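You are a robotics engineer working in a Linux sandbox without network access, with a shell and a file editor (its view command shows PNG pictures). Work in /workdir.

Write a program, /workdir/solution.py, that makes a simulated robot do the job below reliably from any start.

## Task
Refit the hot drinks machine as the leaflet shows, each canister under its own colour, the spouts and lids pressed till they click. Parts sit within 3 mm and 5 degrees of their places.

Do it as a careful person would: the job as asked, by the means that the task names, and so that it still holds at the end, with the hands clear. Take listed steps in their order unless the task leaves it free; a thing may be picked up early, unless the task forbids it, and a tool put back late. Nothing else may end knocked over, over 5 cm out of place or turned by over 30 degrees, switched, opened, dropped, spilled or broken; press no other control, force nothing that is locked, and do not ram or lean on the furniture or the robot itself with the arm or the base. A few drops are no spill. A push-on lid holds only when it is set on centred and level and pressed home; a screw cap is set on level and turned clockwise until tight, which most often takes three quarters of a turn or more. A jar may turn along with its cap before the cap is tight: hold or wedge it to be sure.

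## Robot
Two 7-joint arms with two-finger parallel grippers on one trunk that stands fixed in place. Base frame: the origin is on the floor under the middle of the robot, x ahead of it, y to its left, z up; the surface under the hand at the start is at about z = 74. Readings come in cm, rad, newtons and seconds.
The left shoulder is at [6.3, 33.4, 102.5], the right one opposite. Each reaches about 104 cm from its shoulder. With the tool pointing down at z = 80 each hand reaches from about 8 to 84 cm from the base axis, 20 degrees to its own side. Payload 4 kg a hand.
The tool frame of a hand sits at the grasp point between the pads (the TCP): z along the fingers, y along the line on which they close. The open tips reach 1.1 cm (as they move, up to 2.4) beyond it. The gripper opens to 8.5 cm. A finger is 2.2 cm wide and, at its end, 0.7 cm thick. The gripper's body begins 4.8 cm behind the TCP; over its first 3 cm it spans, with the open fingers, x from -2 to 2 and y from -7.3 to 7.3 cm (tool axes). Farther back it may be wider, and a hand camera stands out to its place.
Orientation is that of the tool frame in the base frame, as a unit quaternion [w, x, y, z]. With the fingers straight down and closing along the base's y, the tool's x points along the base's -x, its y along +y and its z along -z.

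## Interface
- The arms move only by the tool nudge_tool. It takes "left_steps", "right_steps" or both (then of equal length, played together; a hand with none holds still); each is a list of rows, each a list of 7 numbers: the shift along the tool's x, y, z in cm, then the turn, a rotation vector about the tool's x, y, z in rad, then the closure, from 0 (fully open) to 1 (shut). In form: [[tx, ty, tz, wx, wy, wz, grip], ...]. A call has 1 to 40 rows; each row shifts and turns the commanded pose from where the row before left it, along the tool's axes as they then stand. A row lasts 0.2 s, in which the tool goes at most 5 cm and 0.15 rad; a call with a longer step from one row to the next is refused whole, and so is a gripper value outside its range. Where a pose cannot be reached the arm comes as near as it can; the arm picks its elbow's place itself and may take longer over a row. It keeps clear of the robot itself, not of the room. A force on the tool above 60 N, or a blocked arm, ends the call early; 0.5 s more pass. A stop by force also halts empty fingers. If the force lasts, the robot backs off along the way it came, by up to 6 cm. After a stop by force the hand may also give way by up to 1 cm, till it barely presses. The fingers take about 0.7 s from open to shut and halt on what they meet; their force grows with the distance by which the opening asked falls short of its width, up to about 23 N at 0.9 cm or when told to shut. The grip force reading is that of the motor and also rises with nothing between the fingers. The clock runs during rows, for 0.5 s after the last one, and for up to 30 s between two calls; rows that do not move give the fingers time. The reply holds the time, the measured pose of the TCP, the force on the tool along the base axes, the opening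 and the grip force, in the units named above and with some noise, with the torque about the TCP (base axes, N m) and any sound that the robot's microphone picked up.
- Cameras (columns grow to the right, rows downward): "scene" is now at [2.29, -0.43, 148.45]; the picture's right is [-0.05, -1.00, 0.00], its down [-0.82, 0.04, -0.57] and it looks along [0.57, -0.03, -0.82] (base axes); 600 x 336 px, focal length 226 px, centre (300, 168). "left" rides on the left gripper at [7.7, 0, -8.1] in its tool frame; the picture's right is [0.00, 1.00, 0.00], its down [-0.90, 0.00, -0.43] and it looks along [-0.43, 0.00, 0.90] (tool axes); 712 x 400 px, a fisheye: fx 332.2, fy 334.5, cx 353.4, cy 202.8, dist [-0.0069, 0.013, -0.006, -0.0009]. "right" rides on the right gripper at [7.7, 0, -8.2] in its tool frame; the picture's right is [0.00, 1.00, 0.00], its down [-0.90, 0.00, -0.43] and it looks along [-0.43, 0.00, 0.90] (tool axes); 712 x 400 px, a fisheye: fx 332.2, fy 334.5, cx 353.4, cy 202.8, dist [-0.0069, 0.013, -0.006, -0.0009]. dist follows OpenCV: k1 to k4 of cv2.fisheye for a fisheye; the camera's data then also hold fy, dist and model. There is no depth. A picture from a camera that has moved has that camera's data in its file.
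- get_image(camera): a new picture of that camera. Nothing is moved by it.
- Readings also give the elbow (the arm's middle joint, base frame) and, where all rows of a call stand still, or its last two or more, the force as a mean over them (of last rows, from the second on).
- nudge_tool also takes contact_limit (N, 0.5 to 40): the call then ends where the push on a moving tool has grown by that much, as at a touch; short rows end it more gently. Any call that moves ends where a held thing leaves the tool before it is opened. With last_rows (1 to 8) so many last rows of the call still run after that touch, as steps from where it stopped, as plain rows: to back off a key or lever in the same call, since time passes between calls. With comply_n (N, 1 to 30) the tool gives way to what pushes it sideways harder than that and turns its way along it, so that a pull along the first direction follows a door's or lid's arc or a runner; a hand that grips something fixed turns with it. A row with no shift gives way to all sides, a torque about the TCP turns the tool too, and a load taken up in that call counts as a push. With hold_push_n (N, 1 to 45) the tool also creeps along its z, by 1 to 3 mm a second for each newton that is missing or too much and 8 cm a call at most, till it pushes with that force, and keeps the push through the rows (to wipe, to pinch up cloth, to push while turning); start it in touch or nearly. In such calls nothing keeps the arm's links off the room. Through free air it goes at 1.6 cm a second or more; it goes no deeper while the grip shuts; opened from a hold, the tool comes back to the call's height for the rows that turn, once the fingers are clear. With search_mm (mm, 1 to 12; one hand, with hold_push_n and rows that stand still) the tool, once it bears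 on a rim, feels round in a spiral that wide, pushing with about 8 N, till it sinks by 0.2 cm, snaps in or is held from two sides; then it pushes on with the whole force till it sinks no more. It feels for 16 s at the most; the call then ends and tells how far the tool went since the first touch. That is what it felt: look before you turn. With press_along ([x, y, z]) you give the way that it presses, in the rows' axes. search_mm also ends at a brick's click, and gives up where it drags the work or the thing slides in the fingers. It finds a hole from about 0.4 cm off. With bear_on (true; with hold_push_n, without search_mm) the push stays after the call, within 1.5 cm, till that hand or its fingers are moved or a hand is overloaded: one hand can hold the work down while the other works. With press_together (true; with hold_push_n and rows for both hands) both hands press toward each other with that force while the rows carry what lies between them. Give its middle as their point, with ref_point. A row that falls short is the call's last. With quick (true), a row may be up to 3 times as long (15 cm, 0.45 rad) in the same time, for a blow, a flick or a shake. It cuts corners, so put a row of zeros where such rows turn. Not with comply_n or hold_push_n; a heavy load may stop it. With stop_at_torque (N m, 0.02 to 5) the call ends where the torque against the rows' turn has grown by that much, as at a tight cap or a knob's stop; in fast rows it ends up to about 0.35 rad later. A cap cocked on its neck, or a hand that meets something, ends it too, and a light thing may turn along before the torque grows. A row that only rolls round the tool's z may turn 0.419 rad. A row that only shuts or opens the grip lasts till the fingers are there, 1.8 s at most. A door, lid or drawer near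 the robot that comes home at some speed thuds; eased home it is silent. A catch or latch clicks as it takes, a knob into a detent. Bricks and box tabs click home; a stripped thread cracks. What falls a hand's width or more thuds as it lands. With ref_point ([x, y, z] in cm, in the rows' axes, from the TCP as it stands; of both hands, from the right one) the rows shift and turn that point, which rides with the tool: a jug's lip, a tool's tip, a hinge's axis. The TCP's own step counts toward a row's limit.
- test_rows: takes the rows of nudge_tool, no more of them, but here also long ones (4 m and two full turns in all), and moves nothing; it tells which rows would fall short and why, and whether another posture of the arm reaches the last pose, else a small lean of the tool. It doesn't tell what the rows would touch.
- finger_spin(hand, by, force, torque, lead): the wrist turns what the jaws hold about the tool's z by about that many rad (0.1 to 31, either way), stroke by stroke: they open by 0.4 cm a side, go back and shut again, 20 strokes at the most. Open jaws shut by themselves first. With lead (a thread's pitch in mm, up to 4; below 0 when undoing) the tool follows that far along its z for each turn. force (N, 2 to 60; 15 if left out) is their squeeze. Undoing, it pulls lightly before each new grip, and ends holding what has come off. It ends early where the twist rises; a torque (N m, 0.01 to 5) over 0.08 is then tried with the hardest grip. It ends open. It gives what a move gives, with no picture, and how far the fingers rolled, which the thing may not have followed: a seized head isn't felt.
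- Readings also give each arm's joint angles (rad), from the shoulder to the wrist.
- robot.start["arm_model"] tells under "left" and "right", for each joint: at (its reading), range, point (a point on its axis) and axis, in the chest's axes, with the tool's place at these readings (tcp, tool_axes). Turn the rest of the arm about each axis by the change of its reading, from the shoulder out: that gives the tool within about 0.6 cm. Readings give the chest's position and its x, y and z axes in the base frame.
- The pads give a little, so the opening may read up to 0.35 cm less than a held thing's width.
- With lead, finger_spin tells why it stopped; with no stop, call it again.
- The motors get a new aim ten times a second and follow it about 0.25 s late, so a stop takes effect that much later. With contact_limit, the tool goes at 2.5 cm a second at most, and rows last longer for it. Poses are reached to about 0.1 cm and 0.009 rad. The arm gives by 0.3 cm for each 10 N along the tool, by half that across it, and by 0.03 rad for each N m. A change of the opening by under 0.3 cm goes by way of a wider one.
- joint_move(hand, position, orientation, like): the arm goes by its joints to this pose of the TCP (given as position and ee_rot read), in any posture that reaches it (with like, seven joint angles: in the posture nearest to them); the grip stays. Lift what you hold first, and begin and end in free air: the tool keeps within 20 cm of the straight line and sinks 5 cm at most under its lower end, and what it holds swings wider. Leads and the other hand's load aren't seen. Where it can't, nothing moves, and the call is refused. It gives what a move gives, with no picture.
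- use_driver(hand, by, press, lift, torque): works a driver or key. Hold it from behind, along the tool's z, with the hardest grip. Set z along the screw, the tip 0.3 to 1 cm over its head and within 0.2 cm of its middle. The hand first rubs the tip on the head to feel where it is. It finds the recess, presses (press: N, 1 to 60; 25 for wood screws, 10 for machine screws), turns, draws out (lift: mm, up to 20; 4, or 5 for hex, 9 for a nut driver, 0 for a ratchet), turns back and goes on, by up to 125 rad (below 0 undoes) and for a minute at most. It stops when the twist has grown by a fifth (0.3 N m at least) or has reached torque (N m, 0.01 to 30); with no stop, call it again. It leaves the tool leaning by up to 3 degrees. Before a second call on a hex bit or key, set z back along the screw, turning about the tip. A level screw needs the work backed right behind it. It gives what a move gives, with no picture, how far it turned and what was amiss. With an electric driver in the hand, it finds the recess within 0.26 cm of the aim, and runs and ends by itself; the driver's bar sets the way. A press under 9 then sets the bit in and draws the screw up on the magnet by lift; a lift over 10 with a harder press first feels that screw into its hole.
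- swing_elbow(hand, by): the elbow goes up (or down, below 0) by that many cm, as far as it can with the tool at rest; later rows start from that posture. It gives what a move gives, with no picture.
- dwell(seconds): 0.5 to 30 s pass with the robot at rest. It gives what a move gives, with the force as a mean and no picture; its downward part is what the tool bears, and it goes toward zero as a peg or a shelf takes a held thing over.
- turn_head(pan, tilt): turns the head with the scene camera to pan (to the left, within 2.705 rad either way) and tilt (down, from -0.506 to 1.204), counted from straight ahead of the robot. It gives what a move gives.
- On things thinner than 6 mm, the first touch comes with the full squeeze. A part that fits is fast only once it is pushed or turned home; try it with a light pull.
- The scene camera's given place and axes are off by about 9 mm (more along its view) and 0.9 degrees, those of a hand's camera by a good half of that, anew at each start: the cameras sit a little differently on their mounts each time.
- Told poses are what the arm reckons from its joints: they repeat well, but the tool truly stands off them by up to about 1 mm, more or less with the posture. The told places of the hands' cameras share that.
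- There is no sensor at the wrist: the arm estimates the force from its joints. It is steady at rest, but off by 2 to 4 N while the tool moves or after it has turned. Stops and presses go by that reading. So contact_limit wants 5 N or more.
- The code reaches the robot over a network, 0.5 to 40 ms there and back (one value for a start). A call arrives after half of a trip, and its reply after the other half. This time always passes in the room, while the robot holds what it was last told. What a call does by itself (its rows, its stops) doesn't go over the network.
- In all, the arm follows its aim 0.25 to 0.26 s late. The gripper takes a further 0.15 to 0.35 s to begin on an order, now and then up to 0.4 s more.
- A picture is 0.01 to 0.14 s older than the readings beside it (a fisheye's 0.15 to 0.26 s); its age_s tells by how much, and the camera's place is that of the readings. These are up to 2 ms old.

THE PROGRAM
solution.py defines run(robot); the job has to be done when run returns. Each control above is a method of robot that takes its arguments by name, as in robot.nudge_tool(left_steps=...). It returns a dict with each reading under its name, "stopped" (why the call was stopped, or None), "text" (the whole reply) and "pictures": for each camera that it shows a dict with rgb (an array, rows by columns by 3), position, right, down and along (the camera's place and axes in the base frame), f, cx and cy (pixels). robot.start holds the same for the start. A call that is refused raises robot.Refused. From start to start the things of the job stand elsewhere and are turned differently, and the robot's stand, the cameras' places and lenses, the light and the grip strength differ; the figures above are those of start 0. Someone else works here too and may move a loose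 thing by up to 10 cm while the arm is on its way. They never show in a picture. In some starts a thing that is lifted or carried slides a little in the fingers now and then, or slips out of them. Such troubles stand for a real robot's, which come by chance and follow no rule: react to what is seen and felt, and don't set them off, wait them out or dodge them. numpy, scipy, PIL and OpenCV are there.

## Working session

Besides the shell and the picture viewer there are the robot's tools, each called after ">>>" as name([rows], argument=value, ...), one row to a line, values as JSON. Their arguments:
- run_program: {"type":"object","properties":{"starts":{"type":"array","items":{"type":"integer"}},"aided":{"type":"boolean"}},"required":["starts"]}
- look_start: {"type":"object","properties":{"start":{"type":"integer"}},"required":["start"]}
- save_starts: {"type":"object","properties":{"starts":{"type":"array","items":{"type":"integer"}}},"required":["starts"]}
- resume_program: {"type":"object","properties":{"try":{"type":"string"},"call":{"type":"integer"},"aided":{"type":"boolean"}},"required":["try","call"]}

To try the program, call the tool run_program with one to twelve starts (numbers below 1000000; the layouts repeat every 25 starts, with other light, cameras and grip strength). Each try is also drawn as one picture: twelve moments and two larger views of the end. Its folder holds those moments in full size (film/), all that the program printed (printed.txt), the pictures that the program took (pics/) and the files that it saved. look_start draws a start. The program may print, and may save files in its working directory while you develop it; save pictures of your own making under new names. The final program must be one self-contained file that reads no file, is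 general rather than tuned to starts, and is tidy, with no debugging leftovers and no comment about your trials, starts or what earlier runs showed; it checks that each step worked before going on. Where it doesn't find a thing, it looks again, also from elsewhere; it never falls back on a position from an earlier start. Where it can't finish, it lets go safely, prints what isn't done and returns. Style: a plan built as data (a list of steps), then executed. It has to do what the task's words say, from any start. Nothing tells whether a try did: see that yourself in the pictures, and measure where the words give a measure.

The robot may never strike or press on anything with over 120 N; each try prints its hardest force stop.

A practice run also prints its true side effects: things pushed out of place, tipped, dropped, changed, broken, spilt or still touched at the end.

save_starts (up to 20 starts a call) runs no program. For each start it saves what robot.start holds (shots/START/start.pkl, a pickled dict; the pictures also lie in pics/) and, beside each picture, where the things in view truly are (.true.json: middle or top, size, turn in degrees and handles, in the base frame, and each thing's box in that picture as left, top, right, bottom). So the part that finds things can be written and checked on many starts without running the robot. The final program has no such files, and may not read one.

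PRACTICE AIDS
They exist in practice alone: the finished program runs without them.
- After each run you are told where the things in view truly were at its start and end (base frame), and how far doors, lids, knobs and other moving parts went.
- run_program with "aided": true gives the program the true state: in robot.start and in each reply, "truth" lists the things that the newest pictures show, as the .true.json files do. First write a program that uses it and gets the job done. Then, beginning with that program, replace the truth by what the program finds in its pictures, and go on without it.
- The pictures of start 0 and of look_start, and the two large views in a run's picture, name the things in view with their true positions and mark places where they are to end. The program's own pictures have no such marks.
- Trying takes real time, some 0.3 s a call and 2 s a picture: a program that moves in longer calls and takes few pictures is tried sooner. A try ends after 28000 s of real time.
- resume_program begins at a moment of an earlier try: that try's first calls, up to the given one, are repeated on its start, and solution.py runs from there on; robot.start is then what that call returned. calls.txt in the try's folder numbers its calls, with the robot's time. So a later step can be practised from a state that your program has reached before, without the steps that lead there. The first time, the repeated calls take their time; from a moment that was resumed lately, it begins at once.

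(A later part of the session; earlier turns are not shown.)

```bash
cd /workdir; sed -n 885,1425p solution.py
```

```text
# ---------------------------------------------------------------- what stands where

@dataclass(eq=False)
class Part:
    kind: Kind
    pose: np.ndarray = None  # None while it is held or not found
    step: object = None  # the step that it has completed
    pushes: int = 0  # since it was last set down
    trace: np.ndarray = None  # the place near which it has to be looked for again


def convinces(share, count):
    """Whether a fit with that support shows a part."""
    return share > 0.62 + 4 / max(count, 1)


class World:
    """The machine and the parts as last seen."""

    def __init__(self, hands, kinds):
        self.hands, self.machine, self.sightings = hands, None, []
        self.parts = [Part(kind) for kind in kinds]
        self.room = room_shape()
        self.worktop = None  # the stretch of the table that is known to bear things

    def other(self, hand):
        return self.hands[1 - self.hands.index(hand)]

    @property
    def loose(self):
        return [part for part in self.parts if part.pose is not None and part.step is None]

    @property
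    def table(self):
        return self.machine[2, 3]

    def bodies(self, *without):
        """The machine and the parts that are neither held nor lost, as (solids, pose)."""
        return [(MACHINE, self.machine)] + [(part.kind.solids, part.pose) for part in self.parts
                                            if part.pose is not None and part not in without]

    def find_machine(self, view):
        chart = Chart([view], (25, 90), (-80, 80), TABLE)
        for guess in chart.search(stencil(MACHINE, np.eye(4), ("black",)), np.arange(-42, 43, 6), 4):
            pose, share, count = refine(MACHINE, guess, [view], (1, 1, 1, 0.015, 0.015, 0.05),
                                        ((10, 7, 5), (4, 3, 2, 1.5)))
            if share > 0.65 and count > 80:
                self.machine = shift(*pose[:3, 3]) @ turn("z", yaw_of(pose))
                return True
        return False

    def calibrate(self, view):
        """Adds a sighting of the machine, and finds its pose and the cameras' mounts from all so far."""
        pose, share, count = refine(MACHINE, self.machine, [view], (1, 1, 1, 0.012, 0.012, 0.02),
                                    ((14, 10, 7), (5, 4, 3), (2, 1.5, 1.5)))
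        if share < 0.65 or count < 60:
            return
        centre = shift(2, 0, 12)
        self.sightings.append((view, inverse(view.pose) @ pose @ centre))

        def unpack(values):
            return shift(*values[:3]) @ turn("z", values[3]), dict(zip(self.hands, values[4:].reshape(2, 6)))

        def misfit(values):
            machine, mounts = unpack(values)
            errors = [untwist(inverse(machine @ centre) @ seen.tool @ seen.hand.told @ twist(mounts[seen.hand]) @ local)
                      / np.repeat([0.06, 0.003], 3) / max(1, np.linalg.norm(local[:3, 3]) / 30)
                      for seen, local in self.sightings]
            return np.r_[np.concatenate(errors), values[4:] / np.tile([0.5, 0.5, 0.9, 0.01, 0.01, 0.01], 2),
                         (values[2] - TABLE) / 0.3]

        first = np.r_[self.machine[:3, 3], yaw_of(self.machine), np.concatenate([hand.mount for hand in self.hands])]
        self.machine, mounts = unpack(optimize.least_squares(misfit, first, loss="soft_l1", f_scale=2, x_scale="jac").x)
        for hand in self.hands:
            hand.mount = mounts[hand]

    def mark_out(self):
        """Learns from where the parts stand how far the table and the free space reach."""
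        corners = [part.pose[:2, 3] for part in self.loose] + list(apply(self.machine, MACHINE[0].corners)[:, :2])
        self.worktop = ConvexHull(corners).equations
        points = [apply(inverse(self.machine) @ part.pose, part.kind.balls[:, :3]) for part in self.loose]
        self.room = room_shape(max([22.5] + [x + 0.3 - z / 2 for part in points for x, y, z in part if -40 < y < -11]))

    def has_room(self, kind, pose, *without):
        """Whether a part could be there: over the table, before the leaflet, and not in another thing."""
        nests = [part for part in self.parts if {part.kind, kind} == {SPOUT, HOLDER}]
        others = [part for part in self.parts if part.pose is not None and part not in (*without, *nests)]
        middle = apply(inverse(self.machine) @ pose, [kind.hull.middle])
        return (middle[0, 0] > EDGE and self.room[-1].gap(middle)[0] > -2
                and clearance(carried(kind.balls, pose), self.bodies(*without, *nests))[0] > -0.5
                and not any(part.kind.encloses(inverse(part.pose) @ pose, kind)
                            or kind.encloses(inverse(pose) @ part.pose, part.kind) for part in others))

    def settle(self, kind, pose, views, *without):
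        """The pose, near the given one, of a part that rests on something level; with its support."""
        if kind is SPOUT and pose[2, 2] > 0.999 and pose[2, 3] < self.table + 0.7:
            holders = [part for part in self.loose if part.kind is HOLDER]
            nested = any(HOLDER.encloses(inverse(holder.pose) @ pose, SPOUT) for holder in holders)
            pose = shift(*pose[:2, 3], self.table + 0.5 * nested)
        spreads = (0.6, 0.6, 0, 0, 0, 0.12 * (len(kind.yaws(pose)) > 1))
        guesses = [pose, pose @ turn("z", 180)] if kind in (TEA, COFFEE) and pose[2, 2] > 0.9 else [pose]
        fits = [refine(kind.solids, guess, views, spreads, ((8, 6), (4, 3, 2, 1.5)), self.bodies(*without))
                for guess in guesses]
        return max(fits, key=lambda found: (found[1] - 0.5) * found[2] + 3 * (found is fits[0]))

    def perch(self, kind, pose, views):
        """The pose, near the given one, of a part that leans on something; with its support."""
        return refine(kind.solids, pose, views, (1, 1, 1, 0.25, 0.25, 0.25), ((16, 12, 9), (7, 5, 4), (3, 2, 1.5)),
                      self.bodies(), shift(*apply(pose, kind.hull.middle)))

    def candidates(self, kind, chart, views, tries, wanted):
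        """Fits (merit, pose) at the likeliest places of the chart, until as many as wanted are beyond doubt."""
        raised = chart.table > self.table
        locate = self.perch if raised else self.settle
        for rest in kind.rests if kind is SPOUT or self.worktop is not None else [UPRIGHT]:
            paints = kind.paints if rest is UPRIGHT else (kind.solids[0].paint,)
            peaks = chart.search(stencil(kind.solids, rest, paints), kind.yaws(rest), 40)
            places = (place for place in peaks if raised or self.has_room(kind, place @ rest))
            turns = range(0, 360, 30) if kind is FUNNEL and rest is kind.rests[1] else (0,)
            certain = set()
            for place in itertools.islice(places, tries):
                pose, share, count = max((locate(kind, place @ turn("z", yaw) @ rest, views) for yaw in turns),
                                         key=lambda found: found[1])
                if convinces(share, count):
                    yield share - 12 / count + 0.05 * (rest is UPRIGHT and kind is not SPOUT), pose
                if share > 0.8:
                    certain.add(tuple(pose[:2, 3].round()))
                if len(certain) == wanted:
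                    break

    def find_parts(self, parts, views, middle, reach, heights=()):
        """Looks for the parts within reach (x, y) of the middle: on the table, then at the heights over it."""
        xs, ys = np.c_[middle[:2] - reach, middle[:2] + reach]
        for bias, tries, height in ((4, 4, 0), (1, 16, 0), (4, 12, 0), *((2, 4, height) for height in heights)):
            missing = [part for part in parts if part.pose is None]
            if not missing:
                return
            chart = Chart(views, xs, ys, self.table + height, self.bodies(), bias)
            kinds = collections.Counter(part.kind for part in missing)
            found = [(merit, pose, kind) for kind in kinds
                     for merit, pose in self.candidates(kind, chart, views, tries, kinds[kind])]
            for _, pose, kind in sorted(found, key=lambda candidate: -candidate[0]):
                part = next((part for part in missing if part.kind is kind and part.pose is None), None)
                if part and self.has_room(kind, pose):
                    part.pose = pose

    def find_on_machine(self, part, views, seats):
        """Looks for a part that has fallen into one of the seats, or onto the machine's shelf or deck."""
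        fits = [self.perch(part.kind, seat, views) for seat in seats]
        part.pose = next((pose for pose, share, count in fits if convinces(share, count)), None)
        self.find_parts([part], views, apply(self.machine, (6, 0, 0)), (16, 16), LEDGES)


# ---------------------------------------------------------------- ways through the room

class Pilot:
    """Finds viewpoints and free ways for the hands."""

    def __init__(self, world):
        self.world = world

    def obstacles(self, *without):
        unseen = [(UNSEEN, self.world.machine)] if self.world.worktop is None else []
        return [(self.world.room, self.world.machine), *self.world.bodies(*without), *unseen]

    def arm_is_clear(self, hand, postures, poses, obstacles, now=False):
        """Whether the links stay off the room, and the arm off its own foot and the other arm (now, or parked)."""
        other = self.world.other(hand)
        rest = other.joints if now else other.parked
        links = hand.arm.links(postures)
        ours = np.concatenate([links[:, 7:], carried(HAND_BULK, poses)], 1)
        theirs = np.r_[other.arm.links(rest)[0], carried(HAND_BULK, other.arm.forward(rest)[0])[0]]
        for moving, still in ((ours[:, 13:], links[0, :7]), (ours, theirs)):
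            gaps = np.linalg.norm(moving[:, :, None, :3] - still[:, :3], axis=-1) - moving[..., 3:] - still[:, 3]
            if gaps.min() < (1 if now else 2):
                return False
        return clearance(links[:, 7:], obstacles).min() > 0.5

    def detours(self, start, goal):
        """Corners of ways between two places that rise, cross (in front of the machine if need be) and sink."""
        machine, table = self.world.machine, self.world.table
        a, b = start[:3, 3], goal[:3, 3]
        top = max(a[2], b[2])
        ways = [(0 if min(a[2], b[2]) > table + 16 or np.linalg.norm(a - b) < 9 else 45, [])]
        for level in {max(top, table + height) for height in (18, 25, 33, 41, 49, 56)}:
            ends = apply(inverse(machine), [a, b])
            middles = [[ends.mean(0)], [(ends[:, 0].max(), max(ends[:, 1], key=abs), 0)]]
            middles += [[(min(x, ends[k, 0]), ends[k, 1], 0) for k in which]
                        for x in (-3, -15) for which in ((0,), (1,), (0, 1))]
            for middle, rise, sink in itertools.product(middles, (1, 0.3, 0), (1, 0.3, 0)):
                corners = [(*a[:2], a[2] + rise * (level - a[2])),
                           *[(*point[:2], level) for point in apply(machine, middle)],
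                           (*b[:2], b[2] + sink * (level - b[2]))]
                low = [(1 - share) * max(0, table + 18 - end[2]) for share, end in ((rise, a), (sink, b))]
                brink = max(0, EDGE + 12 - min(point[0] for point in middle))
                ways.append((1.5 * sum(low) + 3 * brink, corners))
        found = {}
        for penalty, corners in ways:
            points = np.array([a, *corners, b])
            legs = np.linalg.norm(np.diff(points, axis=0), axis=1)
            corners = points[1:-1][(legs[:-1] > 0.5) & (np.linalg.norm(points[1:-1] - b, axis=1) > 0.5)]
            found.setdefault(corners.round().tobytes(), (penalty + legs.sum(), corners))
        return [corners for _, corners in sorted(found.values(), key=lambda way: way[0])]

    def routes(self, hand, start, joints, goal, balls, obstacles, now=False):
        """Free ways from start to goal, each with the posture in which it ends."""
        roll = hand.arm.roll(start, joints) - wrap(hand.arm.bearing(goal) - hand.arm.bearing(start))
        spins = wrap(heading_of(goal) - heading_of(start)) + np.array([-360, 0, 360])
        spins = sorted(spins[abs(roll + spins) < 215], key=lambda spin: abs(spin) + 15 * max(0, abs(roll + spin) - 175))
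        ends = clearance(carried(balls, [start, goal]), obstacles)
        ways = self.detours(start, goal)
        for wanted, at_ends in ((2.5, 2.5), (1.0, 1.0), (0.8, 0.15))[:3 if now else 2]:
            failures = dict.fromkeys(spins, 0)
            for corners, spin in itertools.product(ways, spins):
                if failures[spin] > 5:
                    continue
                poses = sweep(start, goal, corners, spin)
                if not hand.arm.within_reach(poses).all():
                    continue
                away = np.linalg.norm(poses[:, None, :3, 3] - [start[:3, 3], goal[:3, 3]], axis=-1)
                needed = np.minimum(wanted, (np.minimum(ends, at_ends) + 0.2 * np.maximum(0, away - 5)).min(1)) - 0.15
                gaps = (clearance(carried(balls[::every], poses), obstacles, wanted) for every in (12, 1))
                if all((gap >= needed).all() for gap in gaps):
                    postures = hand.arm.track(poses, joints)
                    if postures is not None and self.arm_is_clear(hand, postures, poses, obstacles, now):
                        yield poses, postures[-1]
                    failures[spin] += 1

    def better_posture(self, hand, balls, obstacles):
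        """The posture with the elbow up, if the arm has wandered far from it and has room to go back."""
        (best,), (reached,) = hand.arm.guess(hand.pose, hand.joints)
        if reached and abs(hand.joints[2]) > abs(best[2]) + 0.5:
            postures = np.linspace(hand.joints, best, 12)
            poses = hand.arm.forward(postures)[0]
            gaps = clearance(carried(balls, poses), obstacles)
            if gaps.min() > 2 and self.arm_is_clear(hand, postures, poses, obstacles, now=True):
                return best
        return None

    def reachable(self, hand, poses, obstacles):
        """Which of the poses the arm can take, clear of everything."""
        poses = np.array(poses)
        postures, good = hand.arm.guess(poses)
        for k in np.flatnonzero(good):
            good[k] = self.arm_is_clear(hand, postures[k:k + 1], poses[k:k + 1], obstacles[:2])
        return good

    def viewpoints(self, hand, eye, target, heading):
        """Poses that show the target, those closest to the wished-for eye and heading first."""
        inward = unit(np.r_[hand.arm.points[1, :2] - eye[:2], 0])
        wishes = []
        for pull, rise, swing, lean in itertools.product((0, 8, 16, 26, 38), (0, 10), (0, -25, 25), (-20, 0, 20, 40)):
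            pose = shift(*eye + pull * inward + (0, 0, rise)) @ pointing(heading + swing, lean) @ shift(*-CAMERA)
            x, y, z = apply(inverse(pose), target) - CAMERA
            off_centre = np.hypot((np.degrees(np.arctan2(-x, z)) - 20) / 14, np.degrees(np.arctan2(y, z)) / 24)
< truncated lines 257-308 >
...     return self.pick.cost + self.place.cost + self.pick.grasp.cost


@functools.lru_cache(maxsize=None)
def grasps_by(kind, grip, slack):
    """All the ways to hold a part of that kind by that grip, if the fingers may be off to a side by the slack."""
    (low, high), frame, options = grip.heights, UPRIGHT if grip.frame is None else grip.frame, []
    face = np.array([(x, 0, z) for x in np.linspace(-1, 1, 21) * grip.half_length for z in np.arange(low, high, 0.05)])
    for lean, bite in itertools.product(sorted({wrap(way * lean) for lean in LEANS for way in (1, -1)}), BITES):
        level = high - 0.5 if abs(lean) <= 90 else low + 0.3
        tips = shift(0, 0, level) @ pointing(0, lean) @ shift(0, 0, bite)
        across, _, along = apply(inverse(tips), face).T
        covered = face[(abs(across) < 1.1) & (along < 0), 2]
        cover = np.ptp(covered) if len(covered) else 0
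        cost = grip.dislike + 2 * max(0, 1.5 - cover) ** 2 + 0.2 * (BITES[0] - bite)
        for flip in ((0, 180) if kind.folds == 1 or frame[0, 3] else (0,)) if cover > 0.5 else ():
            tool = frame @ turn("z", flip) @ tips @ shift(0, 0, -fingertip(grip.width))
            options.append(Grasp(tool, apply(frame, (0, 0, level)), grip.width, cost))
    balls, tools = hand_balls(round(grip.width + 0.7, 1)), np.array([grasp.tool for grasp in options])
    gaps = np.min([clearance(carried(balls, tools @ shift(x)), [(kind.solids, UPRIGHT)]) for x in {-slack, slack}], 0)
    return [grasp for grasp, gap in zip(options, gaps) if gap > 0.16]


def grasps(kind, pose):
    """The ways to hold a part of that kind that lies so."""
    fallen = pose[2, 2] < 0.9
    return [grasp for grip in kind.grips if fallen or not grip.for_fallen
            for grasp in grasps_by(kind, grip, 0.25 * fallen)]


def lean_cost(pose, grasp):
    lean = np.degrees(np.arccos(np.clip(-(pose @ grasp.tool)[2, 2], -1, 1)))
    return lean / 60 + (lean / 50) ** 4 if lean < 72 else np.inf


def posture_cost(arm, joints):
    """Dislike of joints near their ends, a stretched elbow and a straight wrist."""
    slack = np.minimum(joints - arm.low, arm.high - joints).min(-1)
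    return (4 * np.maximum(0, 0.3 - slack) + 3 * np.maximum(0, 0.7 - joints[..., 3])
            + 3 * np.maximum(0, 0.35 - abs(joints[..., 5])) + 0.3 * abs(joints[..., 2]))


class Planner(Pilot):
    """Chooses which hand takes which part how, and where to."""

    def __init__(self, world):
        super().__init__(world)
        self.failures, self.known = [], {}

    def ease(self, kind, grasp, tools, way, obstacles, margin):
        """For each pose of the hand at a part: the dislike of how tight it is there, and how wide to open."""
        width, offsets = round(grasp.width, 1), np.array([shift(*offset) for offset in way])
        costs, openings = np.full(len(tools), np.inf), np.zeros(len(tools))
        shut = hand_balls(width)
        for k in np.flatnonzero(clearance(carried(shut[::6], tools), obstacles, 0.2) > margin - 0.05):
            path = np.concatenate([offsets, (offsets[:-1] + offsets[1:]) / 2, [np.eye(4)]]) @ tools[k]
            if clearance(carried(shut, path), obstacles, 0.2).min() < margin - 0.05:
                continue
            back = tools[k] @ np.array([shift(0, 0, -depth) for depth in (0, 1.5, 3.5, HOVER)])
            for play, dislike in ((2.0, 0), (1.1, 0.4), (0.7, 1.2)) if width else ((0, 0),):
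                balls = hand_balls(round(min(width + play, WIDEST), 1))
                bulk = clearance(carried(balls[balls[:, 3] > 0], back), obstacles, 1.2).min()
                pads = clearance(carried(balls[balls[:, 3] == 0], back), obstacles, 0.5).min()
                own = clearance(carried(balls, grasp.tool), [(kind.solids, np.eye(4))], 0.3)[0] if play > 1.5 else 1
                cost = dislike + 1.2 * (1.2 - bulk) + 1.5 * (0.5 - pads)
                if min(bulk, pads, own) > margin and cost < costs[k]:
                    costs[k], openings[k] = cost, width + play
                    if cost < 0.4:
                        break
        return costs, openings

    def stances(self, kind, pose, grasp, way, obstacles, hands, margin=0.15):
        """For each of the hands that can hold the part so at that pose, its best stance."""
        way = np.array(way, float) @ self.world.machine[:3, :3].T
        tools = pose @ kind.symmetries @ grasp.tool
        tools = tools[(tools[:, 2, 2] < -0.3) & np.any([hand.arm.within_reach(tools) for hand in hands], 0)]
        costs, openings = self.ease(kind, grasp, tools, way, obstacles, margin)
        tools, openings, costs = (values[np.isfinite(costs)] for values in (tools, openings, costs))
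        costs = costs + [lean_cost(tool @ inverse(grasp.tool), grasp) + abs(heading_of(tool)) / 400 for tool in tools]
        best = {}
        for hand in hands if len(tools) else ():
            poses = np.stack([shift(*way[0]) @ tools, tools, tools @ shift(0, 0, -HOVER)], 1)
            joints, reached = hand.arm.guess(poses)
            joints, reached = joints.reshape(-1, 3, 7), reached.reshape(-1, 3)
            total = costs + posture_cost(hand.arm, joints).max(1) + np.maximum(0, -hand.arm.side * tools[:, 1, 3]) / 60
            total += [sum(3 for name, tool in self.failures if name == hand.name
                          and np.all(np.array(apart(tool, each)) < (1.5, 12))) for each in tools]
            good = reached.all(1) & (np.ptp(joints, axis=1).max(1) < 1.2)
            for k in sorted(np.flatnonzero(good), key=total.__getitem__):
                if self.arm_is_clear(hand, joints[k], poses[k], obstacles):
                    best[hand] = Stance(hand, grasp, tools[k], np.array([shift(*offset) for offset in way]) @ tools[k],
                                        openings[k], joints[k, 0], total[k])
                    break
        return best

    def stances_of(self, part, pose, way, grasp):
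        """The stances at a part as if it stood at the pose, remembered while one plan is made."""
        key = part, pose.tobytes(), grasp, way
            self.known[key] = self.stances(part.kind, pose, grasp, way, self.obstacles(part), self.world.hands)

    def transfer(self, part, start, way_out, goal, way_in, limit):
        """The best move of a part from the start to the goal in one grasp, if one costs less than the limit."""
        kind, best, blocked = part.kind, None, 0
        floors = {grasp: grasp.cost + sum(min(lean_cost(pose @ symmetry, grasp) for symmetry in kind.symmetries[::3])
                                          for pose in (start, goal)) for grasp in grasps(kind, start)}
        ends = [(start, way_out), (goal, way_in)]
        known, new = ends if start is part.pose else ends[::-1]
        for grasp in sorted(floors, key=floors.get):
            if floors[grasp] + 0.9 > limit or blocked > 3:
                break
            for hand, first in self.stances_of(part, *known, grasp).items():
                second = first.cost + grasp.cost < limit and self.stances_of(part, *new, grasp).get(hand)
                move = second and (Move(part, first, second) if start is part.pose else Move(part, second, first))
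                if move and move.cost < limit:
                    balls = np.r_[hand_balls(round(grasp.width, 1)), carried(kind.balls, inverse(grasp.tool))[0]]
                    if next(self.routes(hand, move.pick.way[0], move.pick.joints, move.place.way[0], balls,
                                        self.obstacles(part)), None):
                        best, limit = move, move.cost - 0.15
                    else:
                        blocked += 1
        return best

    def spots(self, part, near, shunned=()):
        """Poses at which the part could be put down with room around it, the handiest first."""
        world, kind = self.world, part.kind
        others = world.bodies(part) + [(world.room[1:], world.machine)]
        grid = apply(world.machine, np.mgrid[EDGE + 9:24:2, -50:50:2, :1].reshape(3, -1).T)
        grid = grid[(grid[:, :2] @ world.worktop[:, :2].T + world.worktop[:, 2]).max(1) < 0]
        for point in shunned:
            grid = grid[np.linalg.norm(grid[:, :2] - point[:2], axis=1) > 17]
        columns = np.dstack([grid[:, None] + [(0, 0, 0.2), (0, 0, 1.5), (0, 0, 11.5)], np.zeros((len(grid), 3))])
        room = clearance(columns, others, 20) - np.hypot(*kind.balls[:, :2].T).max()
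        costs = (np.linalg.norm(grid[:, :2] - near[:2], axis=1) / 20 + np.maximum(0, 7 - room) / 1.5
                 + np.maximum(0, EDGE + 18 - apply(inverse(world.machine), grid)[:, 0]) / 8)
        up = (UPRIGHT if part.pose is None else part.pose)[2, :3]
        rests = list(kind.rests[:2 if kind is SPOUT or up[2] < -0.5 else 1])
        rests += [rest for rest in kind.rests[len(rests):] if (rest @ kind.symmetries)[:, 2, :3].dot(up).max() > 0.95]
        turns = np.array([turn("z", yaw + yaw_of(world.machine)) @ rest
                          for rest in rests for yaw in kind.yaws(rest)[::6]])
        chosen = []
        for k in np.argsort(costs):
            if room[k] > -4 and len(chosen) < 6 and all(np.linalg.norm(grid[k] - spot) > 9 for spot in chosen):
                poses = shift(*grid[k]) @ turns
                poses = poses[clearance(carried(kind.balls, poses), others) > 1]
                chosen += [grid[k]] * bool(len(poses))
                yield from poses

    def onward(self, part, spot, step, limit):
        """The cost of fitting a part from the spot, or else of standing it up there first."""
        goals = [(step.goal(self.world), step.way, 0)]
        if part.kind is not SPOUT and spot[2, 2] < 0.9:
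            goals += [(shift(*spot[:2, 3], self.world.table) @ turn("z", yaw), LIFT, 4) for yaw in range(0, 360, 90)]
        moves = ((self.transfer(part, spot, LIFT, goal, way, limit), extra) for goal, way, extra in goals)
        return next((move.cost + extra for move, extra in moves if move), np.inf)

    def put_aside(self, part, way_out, limit, step=None, shunned=()):
        """The best move of a part to a free spot, with its cost; given a step, to one from which it can be fitted."""
        world, options = self.world, []
        near = (part.pose[:3, 3] + world.machine[:3, 3]) / 2 - (10, 0, 0) if step else part.pose[:3, 3]
        for spot in self.spots(part, near, shunned):
            move = self.transfer(part, part.pose, way_out, spot, LIFT, limit)
            cost = move.cost + (self.onward(part, spot, step, limit) if step else 0) if move else np.inf
            if cost < np.inf:
                move.final = False
                options.append((cost, move))
                if len(options) == 4:
                    break
        return min(options, key=lambda option: option[0], default=(np.inf, None))

    def can_hold(self, part, pose, way, without=()):
        """Whether the part has room at the pose, and some hand can hold it there."""
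        others = [(other.kind.solids, other.pose) for other in self.world.loose if other not in (part, *without)]
        if pose is not part.pose:
            path = [pose @ shift(*offset) for offset in (*way, (0, 0, 0))]
            if clearance(carried(part.kind.balls, path), others).min() < 0.2:
                return False
        return any(self.stances(part.kind, pose, grasp, way, self.obstacles(part, *without), self.world.hands)
                   for grasp in sorted(grasps(part.kind, pose), key=lambda grasp: lean_cost(pose, grasp) + grasp.cost))

    def is_free(self, part, tool, opening):
        """Whether the open hand can go to that pose at a part without meeting anything else."""
        path = tool @ np.array([shift(0, 0, -depth) for depth in (0, 1.5, 3.5)])
        return clearance(carried(hand_balls(round(min(opening, WIDEST), 1)), path), self.obstacles(part)).min() > -0.05

    def is_hemmed_in(self, hand):
        return clearance(carried(hand.balls(), hand.pose), self.obstacles())[0] < 1

    def restance(self, hand, pose, way):
        """The stance at which the hand sets down its load as it holds it now."""
        return self.stances(hand.load.kind, pose, hand.grasp, way, self.obstacles(), [hand], -0.05).get(hand)

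    def pusher(self, part, step, without=()):
        """The best stance at which shut fingers have pushed a part home, if there is one."""
        (x, z), options = step.push, []
        way = ((-step.slides - 1.6, 0, 4), (-step.slides - 1.3, 0, step.tip[0]))
        for roll, lean in itertools.product((0, -16, 16, -28, 28), (14, 20, 26, 32, 38)):
            tool = shift(x, 0, z) @ turn("x", roll) @ pointing(0, lean) @ shift(0, 0, -fingertip(0))
            push = Grasp(tool, (x, 0, z), 0, abs(roll) / 10 + abs(lean - 32) / 12)
            options += self.stances(part.kind, step.home(self.world), push, way, self.obstacles(part, *without),
                                    self.world.hands).values()
        return min(options, key=lambda stance: stance.cost + stance.grasp.cost, default=None)

    def can_seat(self, part, step, without=()):
        return (self.can_hold(part, step.goal(self.world), step.way, without)
                and (not step.push or self.pusher(part, step, without) is not None))

    def plan(self, parts, step):
        """The next move, if any: a part to its seat, to a better place first, or a neighbour out of the way."""
        world, goal, self.known = self.world, step.goal(self.world), {}
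        ways = {part: step.way if apart(part.pose, goal)[0] < 4 else LIFT for part in parts}
        free = [part for part in parts if self.can_seat(part, step) and self.can_hold(part, part.pose, ways[part])]
        for limit in (9, 20):
            direct = [self.transfer(part, part.pose, ways[part], goal, step.way, limit) for part in free]
            options = [(move.cost, move) for move in direct if move]
            if all(cost > 5.5 for cost, _ in options):
                options += [self.put_aside(part, ways[part], limit, step) for part in free]
            _, move = min(options, key=lambda option: option[0], default=(np.inf, None))
            if move:
                return move
        for part, at_seat in itertools.product(parts, (True, False)):
            balls = carried(part.kind.balls, goal if at_seat else part.pose)
            others = sorted((other for other in world.loose if other is not part and other.kind.grips),
                            key=lambda other: clearance(balls, [(other.kind.solids, other.pose)], 30))
            has_room = (functools.partial(self.can_seat, part, step) if at_seat else
                        functools.partial(self.can_hold, part, part.pose, ways[part]))
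            count = next((count for count in range(4) if has_room(others[:count])), 0)
            if count:
                _, move = self.put_aside(others[count - 1], LIFT, 12, shunned=(goal[:3, 3], part.pose[:3, 3]))
                if move:
                    return move
        return None
```

```bash
cd /workdir; grep -nE "note\(|truth|snapshot|# dev|open\(|pickle|start ?[0-9]" solution.py; md5sum solution.py; cp solution.py /tmp/final_v1.py; cp -r src /tmp/src_c10a
```

```text
07ba6038f2c17ae13ee7d46898fecb5c  solution.py
```

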